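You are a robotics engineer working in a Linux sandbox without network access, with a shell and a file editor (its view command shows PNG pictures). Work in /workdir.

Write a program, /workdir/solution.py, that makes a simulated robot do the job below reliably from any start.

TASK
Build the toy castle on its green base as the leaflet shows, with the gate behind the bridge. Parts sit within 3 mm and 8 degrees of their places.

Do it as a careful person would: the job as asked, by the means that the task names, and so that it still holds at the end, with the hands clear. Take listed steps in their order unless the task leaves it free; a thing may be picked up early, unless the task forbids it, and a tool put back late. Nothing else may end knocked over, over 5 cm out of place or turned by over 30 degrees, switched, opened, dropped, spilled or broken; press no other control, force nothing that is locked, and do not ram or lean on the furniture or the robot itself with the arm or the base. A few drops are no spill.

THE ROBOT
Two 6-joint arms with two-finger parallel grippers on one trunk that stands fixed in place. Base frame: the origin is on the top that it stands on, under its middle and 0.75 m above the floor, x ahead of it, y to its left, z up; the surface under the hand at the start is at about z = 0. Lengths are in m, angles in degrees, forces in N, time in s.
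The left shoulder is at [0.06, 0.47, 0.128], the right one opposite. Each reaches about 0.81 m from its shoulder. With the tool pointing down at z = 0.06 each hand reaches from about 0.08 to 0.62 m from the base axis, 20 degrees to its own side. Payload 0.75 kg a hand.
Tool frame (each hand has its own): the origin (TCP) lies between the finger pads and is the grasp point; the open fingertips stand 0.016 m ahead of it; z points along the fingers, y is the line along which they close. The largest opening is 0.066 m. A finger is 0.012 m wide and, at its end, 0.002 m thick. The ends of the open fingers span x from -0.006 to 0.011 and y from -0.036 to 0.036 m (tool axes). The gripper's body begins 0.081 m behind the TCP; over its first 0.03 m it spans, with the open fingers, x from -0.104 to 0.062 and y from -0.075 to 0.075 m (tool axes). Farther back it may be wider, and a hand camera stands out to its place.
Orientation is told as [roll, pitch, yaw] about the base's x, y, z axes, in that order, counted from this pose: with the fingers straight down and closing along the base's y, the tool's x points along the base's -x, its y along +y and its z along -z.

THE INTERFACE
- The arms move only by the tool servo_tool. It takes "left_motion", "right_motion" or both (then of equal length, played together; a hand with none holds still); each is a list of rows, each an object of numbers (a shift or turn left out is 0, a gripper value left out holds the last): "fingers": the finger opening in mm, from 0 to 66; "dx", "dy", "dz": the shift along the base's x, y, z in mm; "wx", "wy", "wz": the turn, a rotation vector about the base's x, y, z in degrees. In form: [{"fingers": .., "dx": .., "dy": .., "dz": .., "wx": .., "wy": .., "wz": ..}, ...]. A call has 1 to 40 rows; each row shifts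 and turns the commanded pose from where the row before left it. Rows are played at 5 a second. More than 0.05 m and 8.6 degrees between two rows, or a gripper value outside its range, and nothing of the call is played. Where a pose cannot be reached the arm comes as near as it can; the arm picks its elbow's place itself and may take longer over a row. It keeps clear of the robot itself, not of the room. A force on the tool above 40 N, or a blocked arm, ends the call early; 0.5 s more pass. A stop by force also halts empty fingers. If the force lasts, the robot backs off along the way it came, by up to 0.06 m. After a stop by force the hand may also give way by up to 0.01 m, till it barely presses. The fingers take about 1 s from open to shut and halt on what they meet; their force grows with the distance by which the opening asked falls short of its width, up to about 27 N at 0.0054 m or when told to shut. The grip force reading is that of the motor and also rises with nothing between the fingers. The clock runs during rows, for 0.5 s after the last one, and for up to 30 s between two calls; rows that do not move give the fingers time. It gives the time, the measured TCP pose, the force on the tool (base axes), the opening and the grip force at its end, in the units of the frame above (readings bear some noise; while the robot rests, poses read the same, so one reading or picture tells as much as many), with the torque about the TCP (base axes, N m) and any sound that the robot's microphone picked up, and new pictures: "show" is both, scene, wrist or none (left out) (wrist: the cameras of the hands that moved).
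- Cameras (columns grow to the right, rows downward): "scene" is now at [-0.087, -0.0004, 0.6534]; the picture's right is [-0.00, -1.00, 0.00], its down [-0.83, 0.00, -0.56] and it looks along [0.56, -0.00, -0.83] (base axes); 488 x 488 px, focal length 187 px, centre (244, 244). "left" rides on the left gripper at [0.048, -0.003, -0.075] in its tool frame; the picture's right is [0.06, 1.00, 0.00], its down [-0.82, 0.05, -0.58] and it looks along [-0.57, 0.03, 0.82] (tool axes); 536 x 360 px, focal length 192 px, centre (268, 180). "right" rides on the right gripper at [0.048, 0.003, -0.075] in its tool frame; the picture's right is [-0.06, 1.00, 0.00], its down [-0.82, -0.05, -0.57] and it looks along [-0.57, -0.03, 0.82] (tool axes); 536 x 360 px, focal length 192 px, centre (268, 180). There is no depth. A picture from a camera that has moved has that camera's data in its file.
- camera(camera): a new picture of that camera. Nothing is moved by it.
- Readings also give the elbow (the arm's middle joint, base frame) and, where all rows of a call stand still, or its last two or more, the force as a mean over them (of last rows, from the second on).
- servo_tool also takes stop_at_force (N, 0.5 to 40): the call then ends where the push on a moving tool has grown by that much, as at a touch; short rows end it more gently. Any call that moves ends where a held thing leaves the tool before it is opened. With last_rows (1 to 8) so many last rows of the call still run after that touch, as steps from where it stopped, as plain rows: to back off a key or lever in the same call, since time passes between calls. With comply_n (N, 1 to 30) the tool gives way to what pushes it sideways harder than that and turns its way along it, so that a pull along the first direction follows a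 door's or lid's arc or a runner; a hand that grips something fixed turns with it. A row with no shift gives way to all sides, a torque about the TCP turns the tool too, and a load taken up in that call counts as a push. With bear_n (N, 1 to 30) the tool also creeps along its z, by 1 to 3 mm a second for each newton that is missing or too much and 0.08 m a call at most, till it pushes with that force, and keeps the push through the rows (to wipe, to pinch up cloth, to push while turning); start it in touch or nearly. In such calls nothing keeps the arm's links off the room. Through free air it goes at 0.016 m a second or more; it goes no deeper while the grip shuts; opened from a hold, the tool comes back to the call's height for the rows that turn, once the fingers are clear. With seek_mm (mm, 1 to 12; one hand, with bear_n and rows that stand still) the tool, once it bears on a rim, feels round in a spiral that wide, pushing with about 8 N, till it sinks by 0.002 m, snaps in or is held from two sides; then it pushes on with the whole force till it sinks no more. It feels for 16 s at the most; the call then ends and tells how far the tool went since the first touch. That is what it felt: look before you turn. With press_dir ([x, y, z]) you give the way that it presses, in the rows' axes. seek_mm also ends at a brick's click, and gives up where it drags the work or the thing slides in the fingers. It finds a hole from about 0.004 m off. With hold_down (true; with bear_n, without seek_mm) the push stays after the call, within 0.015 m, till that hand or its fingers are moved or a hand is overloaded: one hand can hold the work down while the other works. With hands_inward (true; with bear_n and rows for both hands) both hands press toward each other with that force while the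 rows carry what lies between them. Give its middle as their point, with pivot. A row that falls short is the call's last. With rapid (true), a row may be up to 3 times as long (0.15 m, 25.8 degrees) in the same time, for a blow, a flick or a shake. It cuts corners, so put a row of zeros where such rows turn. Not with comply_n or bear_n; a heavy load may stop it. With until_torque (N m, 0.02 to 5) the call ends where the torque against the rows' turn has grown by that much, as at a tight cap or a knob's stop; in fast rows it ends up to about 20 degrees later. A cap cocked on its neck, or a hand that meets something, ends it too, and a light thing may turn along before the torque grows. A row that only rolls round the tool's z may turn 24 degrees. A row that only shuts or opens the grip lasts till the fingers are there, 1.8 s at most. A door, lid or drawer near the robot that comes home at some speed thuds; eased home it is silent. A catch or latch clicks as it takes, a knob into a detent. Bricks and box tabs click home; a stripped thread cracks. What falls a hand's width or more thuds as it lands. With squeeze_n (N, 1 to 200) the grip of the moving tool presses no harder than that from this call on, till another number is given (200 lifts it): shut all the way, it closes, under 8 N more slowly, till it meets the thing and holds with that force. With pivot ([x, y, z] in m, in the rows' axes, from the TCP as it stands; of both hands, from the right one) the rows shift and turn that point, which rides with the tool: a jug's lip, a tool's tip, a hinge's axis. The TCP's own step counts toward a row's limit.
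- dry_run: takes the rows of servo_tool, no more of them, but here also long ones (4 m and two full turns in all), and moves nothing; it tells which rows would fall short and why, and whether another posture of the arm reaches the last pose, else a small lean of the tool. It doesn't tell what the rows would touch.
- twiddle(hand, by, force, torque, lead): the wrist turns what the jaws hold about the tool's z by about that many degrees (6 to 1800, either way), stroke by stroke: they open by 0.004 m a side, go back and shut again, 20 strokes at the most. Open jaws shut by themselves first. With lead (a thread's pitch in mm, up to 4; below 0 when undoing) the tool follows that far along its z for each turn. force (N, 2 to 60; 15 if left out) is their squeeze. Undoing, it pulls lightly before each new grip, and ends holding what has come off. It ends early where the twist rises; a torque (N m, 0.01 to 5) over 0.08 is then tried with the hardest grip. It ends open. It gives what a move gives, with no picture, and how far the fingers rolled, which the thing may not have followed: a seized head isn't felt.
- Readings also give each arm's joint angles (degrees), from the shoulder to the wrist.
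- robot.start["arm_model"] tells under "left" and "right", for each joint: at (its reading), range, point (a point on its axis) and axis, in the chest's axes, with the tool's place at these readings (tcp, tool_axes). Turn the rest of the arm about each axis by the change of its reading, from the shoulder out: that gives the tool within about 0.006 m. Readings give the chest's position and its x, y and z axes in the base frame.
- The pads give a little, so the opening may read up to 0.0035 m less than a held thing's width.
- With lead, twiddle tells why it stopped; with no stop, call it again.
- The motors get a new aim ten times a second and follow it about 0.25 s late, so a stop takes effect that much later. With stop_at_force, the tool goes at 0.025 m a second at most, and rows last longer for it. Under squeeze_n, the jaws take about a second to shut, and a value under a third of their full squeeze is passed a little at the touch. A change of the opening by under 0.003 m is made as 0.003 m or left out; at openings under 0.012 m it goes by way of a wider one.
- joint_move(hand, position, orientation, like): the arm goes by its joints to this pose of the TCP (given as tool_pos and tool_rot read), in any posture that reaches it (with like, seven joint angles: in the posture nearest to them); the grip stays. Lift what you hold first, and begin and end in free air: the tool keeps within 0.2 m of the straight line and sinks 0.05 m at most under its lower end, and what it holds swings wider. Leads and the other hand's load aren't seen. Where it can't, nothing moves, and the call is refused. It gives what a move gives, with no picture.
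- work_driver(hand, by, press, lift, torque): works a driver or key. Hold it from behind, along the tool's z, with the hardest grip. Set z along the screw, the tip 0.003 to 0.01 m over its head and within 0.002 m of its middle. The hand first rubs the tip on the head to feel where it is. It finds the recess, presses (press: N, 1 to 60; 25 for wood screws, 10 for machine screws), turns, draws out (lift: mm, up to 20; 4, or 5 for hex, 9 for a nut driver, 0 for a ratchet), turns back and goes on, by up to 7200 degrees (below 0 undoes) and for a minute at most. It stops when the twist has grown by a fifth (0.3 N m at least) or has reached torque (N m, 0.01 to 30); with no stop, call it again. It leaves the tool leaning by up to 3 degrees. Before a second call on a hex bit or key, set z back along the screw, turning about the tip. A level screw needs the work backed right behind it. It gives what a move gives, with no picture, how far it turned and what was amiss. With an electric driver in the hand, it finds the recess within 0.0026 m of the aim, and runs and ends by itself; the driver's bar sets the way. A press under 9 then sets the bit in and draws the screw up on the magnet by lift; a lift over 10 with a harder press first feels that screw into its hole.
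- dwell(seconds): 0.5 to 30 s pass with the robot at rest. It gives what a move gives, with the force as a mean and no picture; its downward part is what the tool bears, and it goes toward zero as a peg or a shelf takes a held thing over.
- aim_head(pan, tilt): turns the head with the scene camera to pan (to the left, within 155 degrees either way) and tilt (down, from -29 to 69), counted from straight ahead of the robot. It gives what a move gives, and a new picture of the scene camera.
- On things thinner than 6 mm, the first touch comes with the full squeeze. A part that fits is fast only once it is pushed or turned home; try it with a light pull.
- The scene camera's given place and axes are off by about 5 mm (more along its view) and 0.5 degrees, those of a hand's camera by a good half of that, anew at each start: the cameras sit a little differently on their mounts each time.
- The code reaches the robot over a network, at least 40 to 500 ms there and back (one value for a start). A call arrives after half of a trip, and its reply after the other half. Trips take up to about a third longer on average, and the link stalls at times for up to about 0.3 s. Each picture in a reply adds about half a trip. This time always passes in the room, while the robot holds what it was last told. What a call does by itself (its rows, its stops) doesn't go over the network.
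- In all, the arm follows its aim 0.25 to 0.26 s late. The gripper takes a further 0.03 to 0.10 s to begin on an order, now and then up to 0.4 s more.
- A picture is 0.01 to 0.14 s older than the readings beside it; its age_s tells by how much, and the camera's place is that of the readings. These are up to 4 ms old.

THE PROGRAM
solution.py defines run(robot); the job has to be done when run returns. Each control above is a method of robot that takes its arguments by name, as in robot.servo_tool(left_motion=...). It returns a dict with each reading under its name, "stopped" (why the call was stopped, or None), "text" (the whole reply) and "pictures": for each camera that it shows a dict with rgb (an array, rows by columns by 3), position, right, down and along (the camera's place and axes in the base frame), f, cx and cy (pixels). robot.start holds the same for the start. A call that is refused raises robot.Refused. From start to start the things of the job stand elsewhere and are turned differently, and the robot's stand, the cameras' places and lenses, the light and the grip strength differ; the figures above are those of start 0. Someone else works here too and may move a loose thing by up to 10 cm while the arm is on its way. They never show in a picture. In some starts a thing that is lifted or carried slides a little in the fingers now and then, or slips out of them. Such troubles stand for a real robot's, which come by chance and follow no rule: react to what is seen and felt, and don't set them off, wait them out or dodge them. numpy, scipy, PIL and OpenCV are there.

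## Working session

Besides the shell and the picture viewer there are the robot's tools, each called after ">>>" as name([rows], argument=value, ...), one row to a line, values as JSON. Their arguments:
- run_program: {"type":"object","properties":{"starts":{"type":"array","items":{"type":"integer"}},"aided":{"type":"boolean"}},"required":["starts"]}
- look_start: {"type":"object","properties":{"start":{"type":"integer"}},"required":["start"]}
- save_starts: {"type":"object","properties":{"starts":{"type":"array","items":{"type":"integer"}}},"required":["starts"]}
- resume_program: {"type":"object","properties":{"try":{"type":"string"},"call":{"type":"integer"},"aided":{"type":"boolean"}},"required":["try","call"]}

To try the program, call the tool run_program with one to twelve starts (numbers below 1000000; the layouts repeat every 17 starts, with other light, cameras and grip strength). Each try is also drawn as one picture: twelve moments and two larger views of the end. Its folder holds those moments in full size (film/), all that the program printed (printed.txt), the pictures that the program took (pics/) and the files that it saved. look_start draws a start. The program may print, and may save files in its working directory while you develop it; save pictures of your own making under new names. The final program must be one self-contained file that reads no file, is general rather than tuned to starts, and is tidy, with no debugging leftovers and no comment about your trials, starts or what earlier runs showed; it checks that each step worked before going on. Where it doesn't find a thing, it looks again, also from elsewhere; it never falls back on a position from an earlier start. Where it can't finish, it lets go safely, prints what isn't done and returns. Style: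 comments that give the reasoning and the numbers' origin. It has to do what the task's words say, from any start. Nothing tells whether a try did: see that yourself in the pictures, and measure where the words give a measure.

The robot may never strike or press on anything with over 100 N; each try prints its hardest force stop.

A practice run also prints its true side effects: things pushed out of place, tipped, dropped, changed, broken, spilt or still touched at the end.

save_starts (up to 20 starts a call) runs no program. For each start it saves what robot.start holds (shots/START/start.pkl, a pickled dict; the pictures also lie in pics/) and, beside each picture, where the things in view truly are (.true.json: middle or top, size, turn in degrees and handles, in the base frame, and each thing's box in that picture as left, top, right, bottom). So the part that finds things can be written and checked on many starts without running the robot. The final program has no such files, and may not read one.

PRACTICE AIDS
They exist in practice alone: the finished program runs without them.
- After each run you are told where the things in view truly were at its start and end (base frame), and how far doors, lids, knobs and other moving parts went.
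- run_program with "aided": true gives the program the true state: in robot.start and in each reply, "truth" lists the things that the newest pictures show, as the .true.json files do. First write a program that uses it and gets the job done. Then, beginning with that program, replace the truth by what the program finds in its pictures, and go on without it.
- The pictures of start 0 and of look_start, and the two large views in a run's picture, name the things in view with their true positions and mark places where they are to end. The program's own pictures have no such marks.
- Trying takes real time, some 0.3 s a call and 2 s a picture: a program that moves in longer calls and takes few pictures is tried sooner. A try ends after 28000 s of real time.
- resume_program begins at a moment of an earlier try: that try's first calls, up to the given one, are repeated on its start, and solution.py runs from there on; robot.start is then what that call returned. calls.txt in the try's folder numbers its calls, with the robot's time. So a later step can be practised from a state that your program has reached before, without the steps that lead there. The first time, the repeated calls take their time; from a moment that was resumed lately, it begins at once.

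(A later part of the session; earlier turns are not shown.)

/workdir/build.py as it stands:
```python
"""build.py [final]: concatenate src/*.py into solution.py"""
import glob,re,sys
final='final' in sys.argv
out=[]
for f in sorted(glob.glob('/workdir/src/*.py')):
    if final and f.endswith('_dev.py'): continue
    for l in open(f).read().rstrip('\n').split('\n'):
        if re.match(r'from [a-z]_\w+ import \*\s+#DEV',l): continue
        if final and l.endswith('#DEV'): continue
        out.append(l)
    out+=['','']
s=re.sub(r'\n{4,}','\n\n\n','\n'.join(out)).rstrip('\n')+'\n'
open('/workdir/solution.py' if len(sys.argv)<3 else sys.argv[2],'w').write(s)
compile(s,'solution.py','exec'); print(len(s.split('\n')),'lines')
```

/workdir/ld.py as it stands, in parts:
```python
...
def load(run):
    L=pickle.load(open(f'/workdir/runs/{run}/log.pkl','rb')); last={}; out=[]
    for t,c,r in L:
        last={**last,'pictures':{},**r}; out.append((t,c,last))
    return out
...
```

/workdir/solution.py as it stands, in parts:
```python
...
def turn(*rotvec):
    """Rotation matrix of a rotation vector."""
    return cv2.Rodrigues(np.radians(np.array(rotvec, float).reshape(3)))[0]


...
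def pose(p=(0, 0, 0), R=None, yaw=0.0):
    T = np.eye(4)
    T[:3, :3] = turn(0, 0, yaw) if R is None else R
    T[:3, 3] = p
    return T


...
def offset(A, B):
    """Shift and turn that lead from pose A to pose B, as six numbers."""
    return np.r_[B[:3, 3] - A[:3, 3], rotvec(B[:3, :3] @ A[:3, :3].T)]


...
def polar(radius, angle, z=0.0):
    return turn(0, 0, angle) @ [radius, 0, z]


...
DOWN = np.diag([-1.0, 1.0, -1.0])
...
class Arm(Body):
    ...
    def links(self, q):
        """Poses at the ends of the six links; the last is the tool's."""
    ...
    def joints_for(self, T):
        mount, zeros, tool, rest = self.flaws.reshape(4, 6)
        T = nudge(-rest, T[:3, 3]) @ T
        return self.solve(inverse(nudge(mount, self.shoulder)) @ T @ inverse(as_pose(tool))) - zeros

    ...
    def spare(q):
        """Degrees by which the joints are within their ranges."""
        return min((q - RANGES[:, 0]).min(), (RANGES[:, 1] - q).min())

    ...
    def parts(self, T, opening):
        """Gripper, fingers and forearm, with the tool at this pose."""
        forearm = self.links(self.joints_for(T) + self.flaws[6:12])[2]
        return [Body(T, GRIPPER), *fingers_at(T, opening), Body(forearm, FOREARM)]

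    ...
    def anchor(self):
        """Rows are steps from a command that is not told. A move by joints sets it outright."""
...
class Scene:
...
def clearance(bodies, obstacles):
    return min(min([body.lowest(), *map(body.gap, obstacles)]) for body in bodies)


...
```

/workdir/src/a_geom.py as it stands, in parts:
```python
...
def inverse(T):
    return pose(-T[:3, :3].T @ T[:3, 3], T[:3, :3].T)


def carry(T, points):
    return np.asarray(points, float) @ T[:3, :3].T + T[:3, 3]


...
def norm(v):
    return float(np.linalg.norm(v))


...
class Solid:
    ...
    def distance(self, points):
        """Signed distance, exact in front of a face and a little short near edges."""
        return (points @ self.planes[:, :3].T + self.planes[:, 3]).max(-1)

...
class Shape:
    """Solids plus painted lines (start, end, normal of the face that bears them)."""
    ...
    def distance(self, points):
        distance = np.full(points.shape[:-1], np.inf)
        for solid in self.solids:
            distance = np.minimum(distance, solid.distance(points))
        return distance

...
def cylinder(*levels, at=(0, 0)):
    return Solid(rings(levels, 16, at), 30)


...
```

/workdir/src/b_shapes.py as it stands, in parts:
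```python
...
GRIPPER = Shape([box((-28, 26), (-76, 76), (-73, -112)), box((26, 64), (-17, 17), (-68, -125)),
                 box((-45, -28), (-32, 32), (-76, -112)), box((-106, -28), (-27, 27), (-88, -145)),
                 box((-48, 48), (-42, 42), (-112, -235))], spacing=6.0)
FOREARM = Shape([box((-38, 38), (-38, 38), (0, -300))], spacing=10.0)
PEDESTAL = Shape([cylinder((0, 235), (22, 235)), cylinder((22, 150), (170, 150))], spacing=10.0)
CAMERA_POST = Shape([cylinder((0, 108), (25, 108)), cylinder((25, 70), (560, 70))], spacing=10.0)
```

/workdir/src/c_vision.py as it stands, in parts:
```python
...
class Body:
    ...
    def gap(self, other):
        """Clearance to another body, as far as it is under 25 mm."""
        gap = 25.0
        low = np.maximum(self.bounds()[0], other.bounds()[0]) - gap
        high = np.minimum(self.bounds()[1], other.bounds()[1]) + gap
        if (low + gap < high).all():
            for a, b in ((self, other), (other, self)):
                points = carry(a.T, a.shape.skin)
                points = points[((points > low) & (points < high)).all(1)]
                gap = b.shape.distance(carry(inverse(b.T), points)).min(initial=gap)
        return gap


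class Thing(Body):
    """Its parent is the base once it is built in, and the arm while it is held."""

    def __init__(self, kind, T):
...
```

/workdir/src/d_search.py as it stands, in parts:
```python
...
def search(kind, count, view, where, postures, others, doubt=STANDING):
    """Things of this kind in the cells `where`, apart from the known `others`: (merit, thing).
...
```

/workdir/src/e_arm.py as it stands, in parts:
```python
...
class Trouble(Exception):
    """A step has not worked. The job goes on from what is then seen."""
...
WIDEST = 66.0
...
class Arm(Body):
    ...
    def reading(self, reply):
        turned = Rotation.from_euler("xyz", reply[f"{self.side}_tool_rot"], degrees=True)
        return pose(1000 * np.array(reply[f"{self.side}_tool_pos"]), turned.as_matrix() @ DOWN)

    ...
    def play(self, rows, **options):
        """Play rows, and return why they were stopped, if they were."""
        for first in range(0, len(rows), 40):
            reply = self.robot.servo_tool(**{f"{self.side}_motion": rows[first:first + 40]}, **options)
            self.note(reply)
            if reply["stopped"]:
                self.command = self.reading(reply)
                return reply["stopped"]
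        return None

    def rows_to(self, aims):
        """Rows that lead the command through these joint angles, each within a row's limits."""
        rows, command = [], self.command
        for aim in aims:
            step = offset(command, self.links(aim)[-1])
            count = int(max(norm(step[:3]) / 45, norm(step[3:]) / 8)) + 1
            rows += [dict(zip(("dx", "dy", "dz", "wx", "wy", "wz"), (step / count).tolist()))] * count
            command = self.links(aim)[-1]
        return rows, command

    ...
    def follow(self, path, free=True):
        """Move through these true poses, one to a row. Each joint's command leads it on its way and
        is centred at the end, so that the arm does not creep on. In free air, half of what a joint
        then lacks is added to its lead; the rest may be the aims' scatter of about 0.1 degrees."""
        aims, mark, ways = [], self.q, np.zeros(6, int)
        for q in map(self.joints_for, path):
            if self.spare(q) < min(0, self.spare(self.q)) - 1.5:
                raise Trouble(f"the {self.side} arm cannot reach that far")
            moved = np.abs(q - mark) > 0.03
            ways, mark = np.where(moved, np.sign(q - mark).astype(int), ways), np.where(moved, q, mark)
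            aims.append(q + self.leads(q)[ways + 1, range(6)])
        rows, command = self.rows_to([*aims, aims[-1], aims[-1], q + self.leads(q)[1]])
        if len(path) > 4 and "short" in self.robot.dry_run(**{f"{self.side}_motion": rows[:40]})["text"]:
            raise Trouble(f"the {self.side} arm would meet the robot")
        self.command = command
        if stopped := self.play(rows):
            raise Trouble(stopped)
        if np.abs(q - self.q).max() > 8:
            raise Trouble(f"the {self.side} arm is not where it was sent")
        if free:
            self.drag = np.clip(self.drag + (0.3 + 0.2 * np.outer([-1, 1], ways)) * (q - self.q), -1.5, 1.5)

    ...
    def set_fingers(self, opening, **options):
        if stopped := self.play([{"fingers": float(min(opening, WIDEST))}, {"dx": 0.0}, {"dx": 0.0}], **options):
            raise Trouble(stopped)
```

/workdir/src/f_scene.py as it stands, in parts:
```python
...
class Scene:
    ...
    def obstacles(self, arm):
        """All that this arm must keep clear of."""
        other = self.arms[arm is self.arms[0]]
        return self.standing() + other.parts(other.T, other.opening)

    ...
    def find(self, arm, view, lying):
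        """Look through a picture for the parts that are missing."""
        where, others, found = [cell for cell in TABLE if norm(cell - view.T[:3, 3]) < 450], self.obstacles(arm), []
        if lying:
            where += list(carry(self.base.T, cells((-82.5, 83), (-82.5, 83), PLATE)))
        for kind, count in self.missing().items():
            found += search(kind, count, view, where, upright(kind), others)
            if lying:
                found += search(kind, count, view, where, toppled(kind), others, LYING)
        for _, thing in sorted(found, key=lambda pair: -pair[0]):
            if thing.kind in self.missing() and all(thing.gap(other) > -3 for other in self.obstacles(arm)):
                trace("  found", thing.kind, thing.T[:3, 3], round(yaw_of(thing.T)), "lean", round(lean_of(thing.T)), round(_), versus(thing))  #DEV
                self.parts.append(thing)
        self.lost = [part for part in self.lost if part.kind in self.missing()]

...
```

```bash
cd /workdir && sed -n 145,200p runs/010_start1/trace.txt | cut -c1-220
```

```text
 194  376.9 MOVE battlement right detour cost 3.5 from [ 212.75 -432.24   -0.  ] to [ 150. -160.    0.] pitch [ 7.5 -0. ]
 198  391.5  look right moved [-1.25 -4.46 -0.2   0.19  0.22  0.31] batt:0.79/335 roof:0.62/362 roof:0.61/178
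 200  394.4  look right moved [-0.34  0.   -0.94  0.17  0.   -0.02] batt:0.83/490 roof:0.67/274 roof:0.64/134
 200  394.4   tint 0.8291414388020834
 202  396.9  look right moved [-0.02 -0.35 -0.46  0.11  0.02  0.  ] batt:0.83/684 roof:0.67/100 roof:0.83/135
 202  396.9   tint 0.7171427408854166
 203  398.8    settle [ -0.72   2.   -13.21  -0.25  -0.22   0.17] drag [ 0.16  0.39  0.46  0.19 -1.5  -0.05] [ 1.29  1.5   1.5   0.12 -0.82  0.43]
 204  400.0    settle [ -0.62   1.99 -13.02  -0.21  -0.31   0.16] drag [ 0.27  0.57  0.64  0.2  -1.5  -0.01] [ 1.5   1.5   1.5   0.16 -1.22  0.64]
 205  401.2    settle [ -0.22   2.08 -13.02  -0.21  -0.31   0.16] drag [ 0.38  0.76  0.82  0.2  -1.5   0.03] [ 1.5   1.5   1.5   0.2  -1.5   0.84]
 206  402.4    settle [ -0.12   2.08 -12.92  -0.21  -0.31   0.16] drag [ 0.49  0.95  1.    0.21 -1.5   0.07] [ 1.5   1.5   1.5   0.23 -1.5   1.05]
 207  403.6    settle [  0.08   2.08 -12.72  -0.21  -0.31   0.16] drag [ 0.6   1.14  1.17  0.22 -1.5   0.11] [ 1.5   1.5   1.5   0.27 -1.5   1.25]
 208  404.8    settle [  0.16   2.07 -12.64  -0.28  -0.44   0.15] drag [ 0.72  1.33  1.34  0.22 -1.5   0.17] [ 1.5   1.5   1.5   0.27 -1.5   1.5 ]
 208  404.8  grasp error [  0.16   2.07 -12.64  -0.28  -0.44   0.15] (7.7 -3.9 -0.0 | 0.1)
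 209  407.3  closed 11.6 11.8 18.0
 215  420.1  look right moved [-1.87  0.84  0.65 -0.27 -0.14 -0.17] base:0.77/203(9.0 1.8 0.0 | 0.3) towe:0.68/117 towe:0.78/331 batt:0.83/74 roof:1.00/116 batt*:0.87/571(5.7 -1.5 1.6 | 0.3)
 217  423.2  look right moved [ 3.2   2.79 -1.52  0.14  0.09 -0.14] base:0.83/197(8.6 1.3 0.0 | 0.4) towe:0.77/319 roof:0.96/85 batt*:0.88/568(9.0 1.6 -1.1 | 0.2)
 217  423.2  hover error [-0.98  5.44 -3.87  0.89 -0.09 -0.19]
 218  426.0    settle [ 5.08  5.24 -4.22  1.29 -0.47 -0.09] drag [ 0.57  1.18  1.43  0.14 -1.5  -0.24] [ 1.16  1.5   1.16  0.63 -1.5   1.07]
 219  427.8    settle [ 1.87  5.83 -4.53  1.06 -0.42  0.22] drag [ 0.58  1.27  1.43  0.15 -1.5  -0.41] [ 1.16  1.5   1.17  0.64 -1.5   1.04]
 220  429.7    settle [ 2.49  6.26 -4.94  1.13 -0.39 -0.59] drag [ 0.57  1.37  1.44  0.15 -1.5  -0.21] [ 1.15  1.5   1.18  0.64 -1.5   1.08]
 221  431.4    settle [ 1.9   5.89 -5.14  1.04 -0.33  0.43] drag [ 0.55  1.47  1.45  0.2  -1.5  -0.29] [ 1.15  1.5   1.19  0.69 -1.5   0.72]
 222  433.4    settle [ 2.42  6.39 -5.18  1.16 -0.5  -0.1 ] drag [ 0.55  1.5   1.46  0.19 -1.5  -0.3 ] [ 1.15  1.5   1.2   0.67 -1.5   0.72]
 223  435.2    settle [ 2.13  6.73 -5.15  1.22 -0.28 -0.18] drag [ 0.53  1.5   1.46  0.31 -1.5  -0.35] [ 1.13  1.5   1.2   0.69 -1.5   0.67]
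 224  435.2  look right moved [ 0.01  0.22 -0.3   0.04  0.02 -0.01] base:0.83/196(8.5 1.2 0.0 | 0.4) towe:0.82/302 roof:0.87/97 batt*:0.87/571(9.2 1.2 -0.2 | 0.3)
 224  435.2  hover error [ 1.78  7.79 -4.79  1.28 -0.35 -0.25]
 225  438.0    settle [ 4.45  7.7  -4.19  1.46 -0.63 -0.37] drag [ 0.5   1.5   1.45  0.29 -1.5  -0.34] [ 1.    1.5   1.11  0.63 -1.5   0.68]
 226  439.7    settle [ 1.81  6.92 -4.26  1.11 -0.41  0.18] drag [ 0.55  1.5   1.35  0.31 -1.5  -0.42] [ 1.01  1.5   1.09  0.64 -1.5   0.6 ]
 227  441.5    settle [ 2.69  5.75 -4.77  0.89 -0.35 -0.11] drag [ 0.53  1.5   1.3   0.32 -1.5  -0.5 ] [ 0.95  1.5   1.08  0.64 -1.5   0.58]
 228  443.3    settle [ 2.7   6.05 -4.57  0.98 -0.33 -0.21] drag [ 0.47  1.5   1.24  0.34 -1.5  -0.54] [ 0.94  1.5   1.07  0.66 -1.5   0.58]
 229  445.0    settle [ 1.71  6.14 -4.99  1.   -0.43 -0.12] drag [ 0.52  1.5   1.23  0.33 -1.5  -0.47] [ 0.95  1.5   1.06  0.63 -1.5   0.59]
 230  446.9    settle [ 3.02  5.88 -5.19  0.99 -0.33 -0.11] drag [ 0.5   1.5   1.22  0.37 -1.5  -0.5 ] [ 0.84  1.5   1.05  0.64 -1.5   0.45]
 231  446.9  look right moved [0.09 0.03 0.02 0.01 0.02 0.03] base:0.77/203(8.5 1.3 0.0 | 0.4) towe:0.75/309 roof:0.96/84 batt*:0.88/591(8.9 1.2 -0.8 | 0.3)
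 231  446.9  hover error [ 3.09  6.78 -5.24  1.07 -0.6  -0.27]
 232  449.6    settle [ 2.83  5.77 -5.24  1.02 -0.5  -0.22] drag [ 0.49  1.5   1.22  0.3  -1.5  -0.49] [ 0.81  1.5   1.08  0.63 -1.5   0.49]
 233  451.4    settle [ 1.13  6.1  -5.11  1.07 -0.29  0.01] drag [ 0.55  1.5   1.23  0.37 -1.5  -0.5 ] [ 0.82  1.5   1.11  0.64 -1.5   0.44]
 234  453.2    settle [ 2.12  5.5  -5.43  0.88 -0.33 -0.09] drag [ 0.54  1.5   1.23  0.38 -1.5  -0.55] [ 0.8   1.5   1.12  0.65 -1.5   0.43]
 235  455.1    settle [ 2.07  6.98 -5.28  1.12 -0.58 -0.44] drag [ 0.63  1.5   1.22  0.3  -1.5  -0.25] [ 0.82  1.5   1.11  0.58 -1.5   0.49]
 236  456.8    settle [ 1.63  5.23 -5.76  0.77 -0.35 -0.29] drag [ 0.64  1.5   1.25  0.26 -1.5  -0.22] [ 0.86  1.5   1.12  0.57 -1.5   0.63]
 237  458.5    settle [ 1.64  5.35 -5.64  0.85 -0.23 -0.18] drag [ 0.64  1.5   1.26  0.32 -1.5  -0.22] [ 0.85  1.5   1.15  0.58 -1.5   0.62]
 237  458.5  entry error [ 1.9   6.3  -5.64  0.85 -0.23 -0.18]
 238  460.6  down to 0 left [ 1.71  5.45 -6.25  0.88 -0.32  0.03]
 241  464.5  look right moved [ 0.32 -0.24  0.1   0.03 -0.01  0.04] base:0.79/200(9.0 0.9 0.0 | 0.3) towe:0.80/326 roof:0.97/89 batt*:0.88/591(9.1 1.4 -0.4 | 0.3)
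 241  464.5  hover error [-0.09  5.58 -5.56  1.01 -0.06 -0.31]
 242  467.1    settle [ 2.86  6.1  -4.27  1.08 -0.44 -0.01] drag [ 0.63  1.5   1.28  0.46 -1.5  -0.3 ] [ 0.79  1.5   1.26  0.6  -1.5   0.51]
 243  468.8    settle [ 2.36  5.9  -4.48  1.06 -0.44 -0.42] drag [ 0.63  1.5   1.29  0.43 -1.5  -0.13] [ 0.79  1.5   1.26  0.57 -1.5   0.54]
 244  470.6    settle [ 1.87  6.02 -4.57  1.06 -0.35  0.1 ] drag [ 0.63  1.5   1.28  0.47 -1.5  -0.16] [ 0.79  1.5   1.25  0.58 -1.5   0.4 ]
 245  472.6    settle [ 2.49  6.52 -4.61  1.18 -0.52 -0.33] drag [ 0.63  1.5   1.27  0.46 -1.5  -0.01] [ 0.8   1.5   1.25  0.51 -1.5   0.43]
 246  474.4    settle [ 2.59  6.05 -4.69  1.15 -0.32 -0.11] drag [ 0.59  1.5   1.28  0.53 -1.5  -0.04] [ 0.75  1.5   1.25  0.53 -1.5   0.3 ]
 247  476.2    settle [ 1.99  6.15 -4.79  1.05 -0.35 -0.11] drag [ 0.58  1.5   1.27  0.54 -1.5  -0.07] [ 0.75  1.5   1.24  0.56 -1.5   0.3 ]
 248  476.2  look right moved [-0.2   0.04  0.02 -0.01  0.06  0.02] base:0.83/196(9.2 1.0 0.0 | 0.2) towe:0.78/307 roof:0.97/87 batt*:0.88/591(9.1 1.0 -0.3 | 0.2)
 248  476.2  hover error [ 1.91  7.04 -4.72  1.19 -0.38 -0.22]
 249  478.7    settle [ 3.5   6.42 -4.62  1.19 -0.54 -0.28] drag [ 0.57  1.5   1.26  0.53 -1.5  -0.06] [ 0.67  1.5   1.22  0.49 -1.5   0.32]
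 250  480.5    settle [ 2.57  5.46 -4.89  0.95 -0.29  0.07] drag [ 0.48  1.5   1.26  0.59 -1.5  -0.11] [ 0.65  1.5   1.22  0.51 -1.5   0.1 ]
 251  482.3    settle [ 1.89  6.34 -4.92  1.08 -0.47  0.04] drag [ 0.52  1.5   1.25  0.58 -1.5  -0.13] [ 0.66  1.5   1.22  0.47 -1.5   0.1 ]
 252  484.0    settle [ 1.9   6.34 -5.03  1.06 -0.46 -0.26] drag [ 0.53  1.5   1.25  0.53 -1.5   0.02] [ 0.71  1.5   1.22  0.46 -1.5   0.13]
 253  485.8    settle [ 2.01  6.45 -5.03  1.16 -0.44 -0.27] drag [ 0.54  1.5   1.26  0.51 -1.5   0.04] [ 0.74  1.5   1.23  0.46 -1.5   0.23]
```

```bash
cd /workdir && sed -n 142,153p runs/010_start0/trace.txt | cut -c1-220; sed -n 1,20p runs/010_start0/trace.txt | cut -c1-200; ls runs/010_start0 runs/010_start0/film
```

```text
 199  306.0 MOVE battlement right detour cost 3.1 from [ 212.76 -372.99   -0.  ] to [ 150. -180.    0.] pitch [-0. -0.]
 204  317.7  look right moved [-1.36 -0.77 -1.63  0.23 -0.04 -0.12] base:0.85/254(1.0 1.8 0.0 | 0.7) towe:0.71/209 batt:0.84/436 batt:0.63/98 roof:0.71/114 roof:0.71/114 roof:0.77/201
 204  317.7   tint 0.8460213216145833
 206  320.1  look right moved [-0.14 -0.27 -0.17  0.09 -0.05  0.01] base:0.90/235(0.8 0.8 0.0 | 0.7) towe:0.72/86 batt:0.90/693 roof:0.72/126 roof:0.72/126
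 206  320.1   tint 0.6383888753255208
 206  320.1  grasp error [-0.11  0.34  0.99  0.24  0.09 -0.14] (5.9 -2.9 -0.0 | 0.7)
 207  322.4  closed 11.1 11.8 17.4
 210  329.6 TROUBLE stopped in row 20 (right hand): the held thing left the tool; the commanded pose is now the measured one
 211  330.8   FORGET battlement [ 150.16 -179.62   24.8 ]
 216  338.1 base [319.26  10.54   0.01] -1.4763756601926377 (0.3 1.5 0.0 | 0.5)
 220  345.5  look right moved [-2.04  0.65  0.41 -0.14 -0.05 -0.07] towe:0.59/111 roof:0.87/75 roof:0.87/75 roof:0.89/168
 220  345.5   found battlement [ 150.46 -176.37   -0.  ] 99 lean 0 74 (2.5 -1.4 -0.0 | 0.4)
   0    0.0 mount left [ 45.31  -4.82 -73.93] [np.float64(0.95), np.float64(0.94)]
   0    0.0 mount right [ 42.94  -0.36 -70.86] [np.float64(0.92), np.float64(0.92)]
   9    9.3 base [319.57  10.5   -0.01] -1.4312003004625464 leaflet [510.11 -33.18   0.  ]
  12   15.5  look left moved [-0.72  3.45 -2.86  0.82 -0.56 -1.18] base:0.88/1179(0.6 1.5 -0.0 | 0.6)
  12   15.5   found keep [420.23 206.4   -0.01] 44 lean 0 209 (-2.8 2.4 -0.0 | 0.6)
  15   20.4  look left moved [ 0.01 -1.3  -0.07  0.03 -0.12 -0.01] base:0.88/1090(0.4 1.5 -0.0 | 0.6) keep:0.78/280
  15   20.4   found tower [125.05 284.75  -0.01] -173 lean 0 107 (-2.8 -2.1 -0.0 | 2.2)
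  15   20.4   found tower [240.9 314.6  -0. ] 0 lean 0 69 (-3.8 -0.4 -0.0 | -60.1)
  15   20.4   found tower [246.67 224.96   0.01] -84 lean 0 57 (-3.5 0.2 0.0 | 1.4)
  15   20.4   found turret [339.31 211.63  -0.  ] 5 lean 0 47 (-2.7 1.6 -0.0 | 1.2)
  15   20.4   found turret [339.18 211.53   0.  ] 5 lean 0 45 (-2.8 1.5 0.0 | 1.1)
  18   25.2  look left moved [-0.86  0.65  1.66 -0.22  0.21  0.02] base:0.92/884(0.4 1.2 -0.0 | 0.6) keep:0.69/236 turr:0.97/170 turr:0.97/170
  18   25.2   found turret [347.39 295.69  -0.  ] -2 lean 0 76 (-3.6 1.7 -0.0 | 1.4)
  18   25.2   found flag [543.95 251.84  -0.  ] -90 lean 0 13 (-3.5 4.4 -0.0 | 2.6)
  21   29.4  look left moved [-0.27  0.07  0.17 -0.04 -0.01  0.02] base:0.86/658(0.8 0.7 -0.0 | 0.6) towe:0.78/248 towe:0.61/191 towe:0.64/176 turr:0.85/128 turr:0.86/126 turr:0.82/173
  24   33.6  look left moved [ 0.46  0.35  0.16 -0.07  0.13 -0.09] base:0.83/560(0.7 0.9 -0.0 | 0.7) keep:0.80/237 towe:0.64/208 towe:0.88/91 towe:0.76/214 turr:0.80/171 turr:0.80/171 turr:0.76/113
  27   39.4  look left moved [-0.87  0.11  0.31  0.06  0.   -0.01] keep:0.79/270 towe:0.67/180 towe:0.80/205 turr:0.74/127 turr:0.74/127 turr:0.77/146
  30   43.0  look left moved [-0.35  0.63  0.09 -0.14 -0.13  0.17] base:0.90/719(0.6 0.7 -0.0 | 0.7) keep:0.81/326 towe:0.93/93 towe:0.69/294 towe:0.74/200 turr:0.90/260 turr:0.90/260 turr:1.00/87
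  36   56.6  look right moved [ 1.14 -6.88 -1.37  0.39  3.63  3.95] base:0.86/1100(0.5 0.6 -0.0 | 0.7) keep:0.87/213 turr:0.82/132 turr:0.80/132
  36   56.6   found bridge [ 442.74 -196.88    0.  ] 173 lean 0 104 (3.7 2.1 0.0 | 0.9)
runs/010_start0:
calls.txt
film
film.png
log.pkl
pics
printed.txt
snaps
solution.py
trace.txt

runs/010_start0/film:
00_0s.png
01_34s.png
02_78s.png
03_110s.png
04_165s.png
05_234s.png
06_330s.png
07_447s.png
08_606s.png
09_716s.png
10_815s.png
11_933s.png
```

```bash
cd /workdir && cat > dev/q1.py <<'E'
import sys; sys.path.insert(0,'dev')
from rl import *
r,lo,hi=sys.argv[1],int(sys.argv[2]),int(sys.argv[3])
L=pickle.load(open(glob.glob(f'runs/{r}*')[0]+'/log.pkl','rb'))
for n in range(lo,hi+1):
    nm,kw,rep=L[n]
    if isinstance(rep,str): print(n,nm,rep); continue
    side='left' if 'left_motion' in kw else 'right'
    txt=[l for l in rep['text'].split('\n') if not l.startswith(('left_','right_','chest','head','time_s','truth','{','['))]
    print(n,nm,{k:(len(v) if isinstance(v,list) else v) for k,v in kw.items()},rep.get(side+'_tool_pos'),rep.get(side+'_ft_force'),rep.get(side+'_joint angles'),'|',' '.join(txt)[:300])
E
python dev/q1.py 010_start1 195 212
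```

```text
195 dry_run {'right_motion': 27} None None None | every row is in reach
196 servo_tool {'right_motion': 27} [0.2048, -0.4403, 0.1332] [-1.4, 0.8, -0.6] [4.2, -39.0, 0.0, 141.8, 5.5, 78.2, -105.2] | right joints allow a turn about the tool's z of: [280.0, -70.0]
197 servo_tool {'right_motion': 3} [0.2049, -0.44, 0.1333] [-1.9, -0.7, -0.9] [4.3, -39.0, 0.0, 141.8, 5.5, 78.2, -105.1] | right joints allow a turn about the tool's z of: [280.0, -70.0]
198 camera {'camera': 'right'} None None None | taken
199 servo_tool {'right_motion': 6} [0.2064, -0.4366, 0.1025] [-1.7, -0.4, -0.4] [5.8, -36.3, 0.0, 146.5, 5.5, 70.7, -104.8] | right joints allow a turn about the tool's z of: [280.0, -70.0]
200 camera {'camera': 'right'} None None None | taken
201 servo_tool {'right_motion': 7} [0.206, -0.4307, 0.0629] [-0.5, 0.2, 1.8] [7.9, -31.6, 0.0, 152.2, 6.2, 60.0, -104.0] | right hand out of reach, approached as far as the arm can: row 4 (row 4: the arm would meet the robot's body; short by 0.014 m and 0.0 degrees) right joints allow a turn about the tool's z of: [20.0, 0.0]
202 camera {'camera': 'right'} None None None | taken
203 servo_tool {'right_motion': 5} [0.2056, -0.4307, 0.0626] [-0.7, 0.1, 2.2] [7.9, -31.6, 0.0, 152.3, 6.2, 60.0, -104.0] | right hand out of reach, approached as far as the arm can: row 1 (row 1: the arm would meet the robot's body; short by 0.005 m and 1.0 degrees) right joints allow a turn about the tool's z of: [20.0, 0.0]
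204 servo_tool {'right_motion': 5} [0.2055, -0.4307, 0.0624] [-0.3, 0.5, 2.8] [7.9, -31.6, 0.0, 152.3, 6.2, 60.0, -104.0] | right hand out of reach, approached as far as the arm can: row 1 (row 1: the arm would meet the robot's body; short by 0.007 m and 2.0 degrees) right joints allow a turn about the tool's z of: [20.0, 0.0]
205 servo_tool {'right_motion': 5} [0.2051, -0.4308, 0.0624] [-0.8, 0.2, 2.0] [7.9, -31.6, 0.0, 152.4, 6.2, 59.9, -104.0] | right hand out of reach, approached as far as the arm can: row 1 (row 1: the arm would meet the robot's body; short by 0.005 m and 2.0 degrees) right joints allow a turn about the tool's z of: [20.0, 0.0]
206 servo_tool {'right_motion': 5} [0.205, -0.4308, 0.0623] [0.3, -0.3, 2.0] [7.9, -31.6, 0.0, 152.4, 6.2, 59.9, -104.0] | right hand out of reach, approached as far as the arm can: row 1 (row 1: the arm would meet the robot's body; short by 0.006 m and 2.0 degrees) right joints allow a turn about the tool's z of: [20.0, 0.0]
207 servo_tool {'right_motion': 5} [0.2048, -0.4308, 0.0621] [0.2, 0.2, 1.0] [7.9, -31.5, 0.0, 152.4, 6.2, 59.9, -104.0] | right hand out of reach, approached as far as the arm can: row 1 (row 1: the arm would meet the robot's body; short by 0.005 m and 2.0 degrees) right joints allow a turn about the tool's z of: [20.0, 0.0]
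208 servo_tool {'right_motion': 5} [0.2047, -0.4308, 0.062] [-0.1, 0.2, 1.8] [7.9, -31.5, 0.0, 152.5, 6.2, 59.9, -104.0] | right hand out of reach, approached as far as the arm can: row 1 (row 1: the arm would meet the robot's body; short by 0.005 m and 1.0 degrees) right joints allow a turn about the tool's z of: [20.0, 0.0]
209 servo_tool {'right_motion': 3, 'squeeze_n': 20.0} [0.2045, -0.4306, 0.0618] [2.3, 0.6, 3.0] [8.1, -31.6, 0.0, 152.5, 6.2, 59.9, -103.8] | right joints allow a turn about the tool's z of: [280.0, -70.0]
210 servo_tool {'right_motion': 7} [0.2045, -0.4318, 0.101] [-1.2, 0.6, -1.8] [7.4, -35.9, 0.0, 146.7, 5.8, 70.6, -102.9] | right joints allow a turn about the tool's z of: [270.0, -70.0]
211 dry_run {'right_motion': 9} None None None | every row is in reach
212 servo_tool {'right_motion': 9} [0.2077, -0.4326, 0.1786] [0.1, 0.6, -2.4] [7.0, -38.4, 0.0, 132.8, 5.5, 88.0, -101.0] | right joints allow a turn about the tool's z of: [270.0, -70.0]
```

```bash
cd /workdir && python build.py final tmp/base.py && cat tmp/base.py > solution.py && cat >> solution.py <<'E'


def run(robot):
    import pickle
    scene = Scene(robot)
    for arm in scene.arms: arm.anchor()
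    rng = np.random.default_rng(0); out = []
    for n in range(500):
        arm = scene.arms[n % 2]
        while True:
            if n < 350:
                p = arm.shoulder * [1, 1, 0] + polar(rng.uniform(110, 260), -arm.sign * rng.uniform(-30, 110), rng.uniform(15, 120))
            else:
                p = np.array([rng.uniform(60, 560), arm.sign * rng.uniform(-120, 500), rng.uniform(15, 250)])
            T = pose(p, turn(0, 0, rng.uniform(-180, 180)) @ turn(0, -rng.uniform(-15, 45), 0) @ DOWN)
            q = arm.joints_for(T)
            if arm.spare(q) > 3:
                bodies = arm.parts(T, 66)
                gap = clearance(bodies, scene.fixtures)
                if gap > 0: break
        qs = [arm.q + (q - arm.q) * k / 12 for k in range(1, 13)]
        rows, command = [], arm.command
        for a in qs:
            step = offset(command, arm.links(a)[-1]); command = arm.links(a)[-1]
            rows.append(dict(zip(("dx", "dy", "dz", "wx", "wy", "wz"), step.tolist())))
        try: text = robot.dry_run(**{f"{arm.side}_motion": rows})["text"]
        except robot.Refused as e: text = "REF " + str(e)
        out.append((arm.side, T, q, gap, text))
    pickle.dump(out, open("probe.pkl", "wb"))
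E
```

```text
1771 lines
```

>>> run_program(starts=[1], aided=true)

```text
start 1: the program ran to its end; ended at 243 s after 502 calls; force stops 0; side effects: none; picture: runs/011_start1/film.png
truly, at the start (base frame, m): castle base middle [0.333, 0.0, 0.013], turned -90.0 degrees; grey tower middle [0.194, 0.204, 0.035], turned -106.0 degrees; cream turret middle [0.348, 0.205, 0.035], turned -110.0 degrees; brown roof middle [0.31, -0.217, 0.05], turned -66.0 degrees; grey tower middle [0.215, 0.3, 0.035], turned 36.0 degrees; cream turret middle [0.346, 0.325, 0.035], turned -92.0 degrees; brown roof middle [0.323, -0.332, 0.05], turned -60.0 degrees; grey tower middle [0.26, 0.408, 0.035], turned 176.0 degrees; cream turret middle [0.467, 0.43, 0.035], turned -111.0 degrees; brown roof middle [0.448, -0.309, 0.05], turned -72.0 degrees; beige gate middle [0.218, -0.185, 0.029], turned -76.0 degrees; grey battlement middle [0.157, -0.271, 0.029], turned -72.0 degrees; grey battlement middle [0.205, -0.428, 0.029], turned -74.0 degrees; white keep middle [0.433, 0.207, 0.07], turned -87.0 degrees; red flag middle [0.45, 0.271, 0.035], turned -70.0 degrees; brown bridge middle [0.409, -0.213, 0.009], turned -110.0 degrees
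truly, at the end (base frame, m): castle base middle [0.333, 0.0, 0.013], turned -90.0 degrees; grey tower middle [0.194, 0.204, 0.035], turned -106.0 degrees; cream turret middle [0.348, 0.205, 0.035], turned -110.0 degrees; brown roof middle [0.31, -0.217, 0.05], turned -66.0 degrees; grey tower middle [0.215, 0.3, 0.035], turned 36.0 degrees; cream turret middle [0.346, 0.325, 0.035], turned -92.0 degrees; brown roof middle [0.323, -0.332, 0.05], turned -60.0 degrees; grey tower middle [0.26, 0.408, 0.035], turned 176.0 degrees; cream turret middle [0.467, 0.43, 0.035], turned -111.0 degrees; brown roof middle [0.448, -0.309, 0.05], turned -72.0 degrees; beige gate middle [0.218, -0.185, 0.029], turned -76.0 degrees; grey battlement middle [0.157, -0.271, 0.029], turned -72.0 degrees; grey battlement middle [0.205, -0.428, 0.029], turned -74.0 degrees; white keep middle [0.433, 0.207, 0.07], turned -87.0 degrees; red flag middle [0.45, 0.271, 0.035], turned -70.0 degrees; brown bridge middle [0.409, -0.213, 0.009], turned -110.0 degrees
```

```bash
cd /workdir && cat > dev/q2.py <<'E'
import sys; sys.path.insert(0,'src')
from h_job import *
import pickle,re
out=pickle.load(open('runs/011_start1/probe.pkl','rb'))
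bad=[o for o in out if 'row 12' in o[4] or ('short' in o[4] and '12' in o[4].split('short')[0])]
print(len(bad),sum('short' in o[4] for o in out), sum('REF' in o[4] for o in out))
print(collections.Counter(re.sub(r'[\d.]+','#',o[4])[:150] for o in out).most_common(8))
for o in [o for o in out if 'short' in o[4]][:6]: print(o[4])
E
python dev/q2.py
```

```text
27 29 0
[('every row is in reach', 471), ("left hand would fall short: row # (row #: the arm would meet the robot's body; short by # m and # degrees; no clear posture reaches the last pose from", 14), ("right hand would fall short: row # (row #: the arm would meet the robot's body; short by # m and # degrees; no clear posture reaches the last pose fro", 13), ("left hand would fall short: row #, # (row #: the arm would meet the robot's body; short by # m and # degrees; no clear posture reaches the last pose f", 1), ("right hand would fall short: row #, # (row #: the arm would meet the robot's body; short by # m and # degrees; no clear posture reaches the last pose ", 1)]
left hand would fall short: row 12 (row 12: the arm would meet the robot's body; short by 0.027 m and 8.0 degrees; no clear posture reaches the last pose from here)
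left hand would fall short: row 12 (row 12: the arm would meet the robot's body; short by 0.03 m and 13.0 degrees; no clear posture reaches the last pose from here)
right hand would fall short: row 12 (row 12: the arm would meet the robot's body; short by 0.009 m and 1.0 degrees; no clear posture reaches the last pose from here; it does with the tool turned by [-12.0, 8.0, 4.0] degrees about the base axes)
left hand would fall short: row 12 (row 12: the arm would meet the robot's body; short by 0.026 m and 11.0 degrees; no clear posture reaches the last pose from here; it does with the tool turned by [29.0, 3.0, -6.0] degrees about the base axes)
right hand would fall short: row 12 (row 12: the arm would meet the robot's body; short by 0.013 m and 6.0 degrees; no clear posture reaches the last pose from here; it does with the tool turned by [9.0, 24.0, -16.0] degrees about the base axes)
left hand would fall short: row 12 (row 12: the arm would meet the robot's body; short by 0.015 m and 8.0 degrees; no clear posture reaches the last pose from here; it does with the tool turned by [22.0, -13.0, -15.0] degrees about the base axes)
```

```bash
cd /workdir && cat >> dev/q2.py <<'E'
print()
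def g(o):
    side,T,q=o[:3]; sh=np.array([60,470*(1 if side=='left' else -1),128.])
    pts=carry(T,GRIPPER.skin)
    T0=pose(sh); R=turn(0,0,q[0])@turn(0,q[1],0)
    # distance to the pedestal axis and to the upper arm
    d=np.linalg.norm(pts[:,:2]-sh[:2],axis=1); k=d.argmin()
    loc=(pts-sh)@R; du=np.hypot(np.hypot(loc[:,0],loc[:,1]),np.maximum(0,-loc[:,2])+np.maximum(0,loc[:,2]-300))
    return d[k],pts[k,2],du.min(),loc[du.argmin()].round()
rows=sorted(out,key=lambda o:g(o)[0])
for o in rows[:60]+[o for o in rows[60:] if 'short' in o[4]]:
    m=re.search(r'short by ([\d.]+)',o[4])
    a=g(o); print('%5.0f z%4.0f up%4.0f'%a[:3],a[3],'gap %.0f'%o[3],o[2].round(),m and m.group(1) or '')
E
python dev/q2.py | tail -n +10
```

```text
   17 z 273 up 104 [102.  20. 103.] gap 12 [-63. -44. 124.  -2. 101. 127.] 
   22 z 201 up  54 [49. 21. 54.] gap 3 [ -87.  -37.  138.   -1.   78. -153.] 
   27 z 228 up  75 [ 75. -10.  72.] gap 6 [ 51. -32. 152. -45.  27.  63.] 
   35 z 288 up  96 [ 95. -12. 133.] gap 18 [ 70. -24. 123.  -5.  99. 164.] 
   36 z 237 up  80 [ 72. -11. -34.] gap 1 [ 37. -30. 153. -19.  29.  33.] 
   43 z 195 up  60 [ 56. -22.  52.] gap 11 [112. -18. 137.  -6.  75. 161.] 0.009
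   48 z 219 up  73 [ 67. -28.  72.] gap 13 [-63. -20. 133.  -6.  81. 158.] 
   48 z 220 up  79 [75. 27. 67.] gap 23 [  31.  -25.  132.    3.   79. -155.] 
   50 z 233 up  88 [88. -6. 57.] gap 7 [ -5. -24. 150.  46.  38. -81.] 
   51 z 215 up  79 [ 77. -19.  62.] gap 11 [-55. -22. 151. -58.  17.  72.] 
   52 z 211 up  75 [ 63. -41.  63.] gap 5 [ 73. -23. 135.  -6.  79. 152.] 0.004
   53 z 317 up 101 [ 96.   0. -31.] gap 15 [  3. -34. 139.  18.  62. -57.] 
   54 z 185 up  77 [77. -6. 17.] gap 15 [ 66. -34. 137.   0.  78.   9.] 
   54 z 211 up  82 [81. 12. 56.] gap 25 [  -9.  -23.  131.    1.   75. -160.] 
   61 z 219 up  82 [81. -7. 74.] gap 7 [ -5. -14. 151. -30.  25.  56.] 
   62 z 247 up  91 [ 88.   4. -22.] gap 9 [  7. -20. 148. -15.  36.  41.] 
   64 z 197 up  87 [87. -7. 35.] gap 21 [ 23. -25. 133.   1.  84.   6.] 
   64 z 259 up 112 [112.   0.  93.] gap 25 [ -7. -24. 143. -40.  35.  63.] 
   64 z 209 up  80 [ 78. -19.  65.] gap 3 [  9. -13. 151.  49.  31. -90.] 
   65 z 281 up  97 [ 95. -14.  -6.] gap 11 [ 66. -26. 144. -19.  51.  61.] 
   65 z 359 up 140 [137. -28. 195.] gap 25 [-78. -21. 106.  -6. 109. 155.] 
   67 z 179 up  69 [ 53. -44.  49.] gap 1 [  2.  -2. 138. -15.  73. 161.] 0.014
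   69 z 344 up  93 [93. -1. -2.] gap 6 [-42. -32. 136.   3.  69. -22.] 
   70 z 229 up  81 [ 69. -43.  93.] gap 3 [ 91.  -7. 133. -15.  88. 159.] 0.018
   70 z 221 up  93 [88. 32. 13.] gap 11 [-40. -29. 135.  13.  69. 109.] 
   71 z 267 up 124 [121. -26.  96.] gap 25 [-18. -26. 143. -14.  29.  22.] 
   71 z 196 up  89 [ 72. -52.  43.] gap 9 [ 16. -24. 135.  -4.  73. 142.] 
   74 z 161 up  76 [73. 18. 30.] gap 0 [ -99.   -2.  134.    7.   66. -165.] 
   75 z 210 up  87 [ 85. -20.  69.] gap 2 [-83. -10. 150.  43.  31. -88.] 
   75 z 145 up  77 [66. 38. -8.] gap 1 [ 20. -21. 147.  34.  50. -93.] 
   76 z 272 up  82 [82. -0. -7.] gap 4 [-92. -19. 146.  -2.  52.  44.] 0.027
   76 z 248 up  92 [ 79. -46. 108.] gap 5 [ 31. -10. 130. -16.  92. 157.] 
   76 z 144 up  78 [ 74. -23.  -6.] gap 1 [ 18. -17. 145. -28.  51.  96.] 0.008
   76 z 196 up  95 [95.  6. 36.] gap 22 [-91. -21. 132.  -1.  84.  -5.] 
   76 z 138 up  77 [ 76.  -2. -11.] gap 2 [-64. -16. 139. -10.  63. 128.] 0.003
   77 z 117 up  77 [ 71.  19. -23.] gap 3 [ 66. -17. 143.  -1.  54. -56.] 0.01
   77 z 145 up  77 [71. 31. 16.] gap 2 [  21.   -1.  137.    8.   61. -161.] 
   77 z 120 up  77 [ 74.  12. -19.] gap 3 [-38. -16. 142.   4.  55.  73.] 0.023
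   78 z 166 up  82 [82.  7. -1.] gap 4 [ -11.  -10.  140.   -4.   42. -157.] 
   78 z 170 up  85 [ 84. -11.  26.] gap 3 [-55. -11. 134. -22.  80. 142.] 
   78 z 200 up  86 [86. 10. -0.] gap 3 [ -6. -23. 136.   6.  65. 107.] 
   78 z 287 up  90 [ 86. -11. -22.] gap 7 [-18. -25. 144.  -2.  51.   9.] 
   78 z 143 up  80 [ 78.  11. -11.] gap 3 [ 14. -19. 139.   5.  62.  69.] 0.011
   78 z 189 up  92 [90. 20. 36.] gap 19 [  -3.  -17.  131.    0.   67. -156.] 
   79 z 249 up  95 [ 93.   9. -19.] gap 17 [-29. -18. 147.   5.  35. -14.] 
   79 z 222 up  90 [90. -5. 14.] gap 9 [  15.  -16.  133.   -1.   59. -167.] 
   80 z 310 up 131 [130. -13. -10.] gap 25 [ 17. -28. 137.  -7.  47.  16.] 
   80 z 219 up  97 [91. 34. 72.] gap 25 [ -17.  -13.  128.    7.   79. -156.] 
   80 z 203 up  87 [ 85. -17.   4.] gap 5 [ 43. -19. 137. -17.  69. 116.] 
   80 z 223 up  88 [77. 42. 14.] gap 6 [  10.  -19.  136.   -0.   62. -143.] 
   80 z 182 up  79 [ 74. -27.  56.] gap 10 [-51.   1. 133. -11.  75. 165.] 0.015
   81 z 101 up  85 [ 75. -25. -31.] gap 6 [ 15.  -3. 148. -49.  50. 132.] 0.014
   81 z 331 up  95 [ 87. -38.   4.] gap 10 [-44. -27. 137.  -2.  68.  47.] 
   81 z 219 up 109 [109.  -3.  37.] gap 21 [ 80. -26. 128. -15.  79. -86.] 
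   82 z 147 up  84 [ 82. -19.  -5.] gap 8 [-65. -17. 138. -10.  63. 116.] 
   82 z 229 up 100 [99.  9. -5.] gap 13 [ 61. -30. 136.   1.  67.  -6.] 
   82 z 224 up  99 [98. -9. 19.] gap 15 [-27. -24. 132.  -1.  71.  67.] 
   82 z 184 up  97 [97. -9. 22.] gap 13 [  31.  -22.  132.    6.   73. -127.] 
   83 z 157 up  87 [83. 25. 14.] gap 8 [  46.  -10.  134.    2.   60. -156.] 
   83 z 316 up  94 [ 85. -39.  -8.] gap 13 [ -1. -24. 138.  -4.  63.  50.] 
   83 z 186 up  88 [ 86. -19.   0.] gap 10 [ -19.   -8.  136.   14.   72. -152.] 0.025
   84 z 133 up  84 [ 82.  15. -13.] gap 10 [ 19. -13. 139. -11.  64. -39.] 0.018
   85 z 166 up  89 [ 88. -10.  29.] gap 7 [   7.   -6.  133.   19.   85. -154.] 0.021
   86 z 117 up  86 [ 78.  23. -29.] gap 11 [  71.  -12.  142.   27.   60. -120.] 0.013
   86 z 139 up  87 [86.  4. -9.] gap 11 [  89.  -13.  137.   11.   62. -127.] 0.007
   86 z 162 up  86 [ 83.  -7. -24.] gap 11 [-105.  -16.  140.    4.   55.  -82.] 0.013
   86 z 120 up  87 [ 79.  26. -26.] gap 8 [-75. -15. 142.  -4.  56. -45.] 0.009
   88 z 142 up  87 [87. -7. 18.] gap 12 [ -6.   3. 134. -26.  81. 155.] 0.03
   88 z 227 up  82 [ 79. -21. 104.] gap 12 [ 22.   3. 129. -12.  91. 167.] 0.019
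   88 z 117 up  88 [ 84. -21. -17.] gap 11 [ 35. -11. 141. -12.  54. 116.] 0.01
   89 z 199 up  89 [ 82. -33.  72.] gap 25 [ 47.   1. 130. -12.  79. 163.] 0.013
   90 z 107 up  92 [ 86.  17. -29.] gap 3 [-40.  -8. 141. -10.  55. 141.] 0.026
   91 z  96 up  94 [ 93.  -7. -17.] gap 2 [ -7.  -5. 141.  12.  51.  47.] 0.005
   96 z 149 up  98 [98.  3. -3.] gap 11 [-53. -14. 143.  -0.  51. -38.] 0.011
   97 z 104 up  99 [ 96.  15. -15.] gap 11 [ 30.  -4. 139.  17.  53.  52.] 0.009
  102 z 125 up 102 [100.  17. -12.] gap 10 [ 31.  -5. 136. -13.  64. 147.] 0.011
  117 z  93 up 111 [92. 62. 59.] gap 0 [ -30.   17.  131.   23.   72. -162.] 0.004
```

```bash
cd /workdir && python - <<'E'
import re
def sub(f,a,b,n=1):
    s=open(f).read(); assert s.count(a)>=1,(f,a); open(f,'w').write(s.replace(a,b) if n==0 else s.replace(a,b,n))
sub('src/b_shapes.py','''PEDESTAL = Shape([cylinder((0, 235), (22, 235)), cylinder((22, 150), (170, 150))], spacing=10.0)
''','''
# The arm's foot includes the 15 mm by which the robot keeps clear of itself.
PEDESTAL = Shape([cylinder((0, 255), (30, 255)), cylinder((30, 180), (185, 180))], spacing=10.0)
''')
sub('src/c_vision.py','''                gap = b.shape.distance(carry(inverse(b.T), points)).min(initial=gap)
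        return gap
''','''                gap = b.shape.distance(carry(inverse(b.T), points)).min(initial=gap)
        return gap

    def overlaps(self, other):
        inside = other.shape.distance(carry(inverse(other.T) @ self.T, self.shape.inside[:100])) < 0
        return inside.mean() > 0.15 or self.gap(other) < -3
''')
sub('src/f_scene.py','all(thing.gap(other) > -3 for other in self.obstacles(arm))','not any(map(thing.overlaps, self.obstacles(arm)))')
sub('src/e_arm.py','''                self.command = self.reading(reply)
                return reply["stopped"]
        return None
''','''                self.command = self.reading(reply)
                raise Trouble(reply["stopped"])
            if "out of reach" in reply["text"]:
                self.anchor()
                raise Trouble(f"the {self.side} arm has fallen short")
''')
sub('src/e_arm.py','''        """Play rows, and return why they were stopped, if they were."""
''','''        """Play rows. A stop or a row that falls short leaves the command somewhere else."""
''')
sub('src/e_arm.py','''        if len(path) > 4 and "short" in self.robot.dry_run(**{f"{self.side}_motion": rows[:40]})["text"]:
            raise Trouble(f"the {self.side} arm would meet the robot")
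        self.command = command
        if stopped := self.play(rows):
            raise Trouble(stopped)
''','''        if len(path) > 4 and not self.can_play(rows[:40]):
            raise Trouble(f"the {self.side} arm would meet the robot")
        self.command = command
        self.play(rows)
''')
sub('src/e_arm.py','''        if stopped := self.play([{"fingers": float(min(opening, WIDEST))}, {"dx": 0.0}, {"dx": 0.0}], **options):
            raise Trouble(stopped)
''','''        self.play([{"fingers": float(min(opening, WIDEST))}, {"dx": 0.0}, {"dx": 0.0}], **options)
''')
sub('src/e_arm.py','''    def rows_to(self, aims):
        """Rows that lead the command through these joint angles, each within a row's limits."""
        rows, command = [], self.command
        for aim in aims:
            step = offset(command, self.links(aim)[-1])
            count = int(max(norm(step[:3]) / 45, norm(step[3:]) / 8)) + 1
''','''    def can_play(self, rows):
        return "short" not in self.robot.dry_run(**{f"{self.side}_motion": rows})["text"]

    def can_reach(self, poses):
        """Whether the robot, which keeps clear of itself, would let the hand go through these poses."""
        aims = [*np.linspace(self.q, self.joints_for(poses[0]), 12), *map(self.joints_for, poses)]
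        return self.can_play(self.rows_to(aims, split=False)[0])

    def rows_to(self, aims, split=True):
        """Rows that lead the command through these joint angles, split to keep within a row's limits."""
        rows, command = [], self.command
        for aim in aims:
            step = offset(command, self.links(aim)[-1])
            count = int(max(norm(step[:3]) / 45, norm(step[3:]) / 8)) * split + 1
''')
E
grep -n "def fill" -A22 src/h_job.py | head -40
```

```text
290:    def fill(self, place):
291-        """One move toward filling this place."""
292-        move, direct = self.choose(place)
293-        if move.cost == np.inf:
294-            raise Trouble(f"no way is found to take a {place.kind}")
295-        arm, part = move.arm, move.part
296-        trace("MOVE", place.kind, arm.side, "direct" if direct else "detour", f"cost {move.cost:.1f}", "from", part.T[:3, 3], "to", move.goal[:3, 3], "pitch", np.degrees(np.arcsin(-(move.goal @ grips(part.kind)[move.grip].T)[2, :2])))  #DEV
297-        twin = inverse(self.seat(place)) @ move.goal
298-        self.planner.tried[part, arm, move.grip] += 1
299-        self.take(move)
300-        if direct:
301-            self.put(arm, lambda: self.seat(place) @ twin, place.entries)
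302-            part.parent, place.part = self.scene.base, part
303-            self.confirm(place, arm)
304-        else:
305-            self.set_down(arm, move.goal)
306-
307-    # The whole
308-
309-    def free_hands(self):
310-        """Set down what is held, or note that it has slipped out, and take both hands aside."""
311-        for arm in self.arms:
312-            if arm.held:
```

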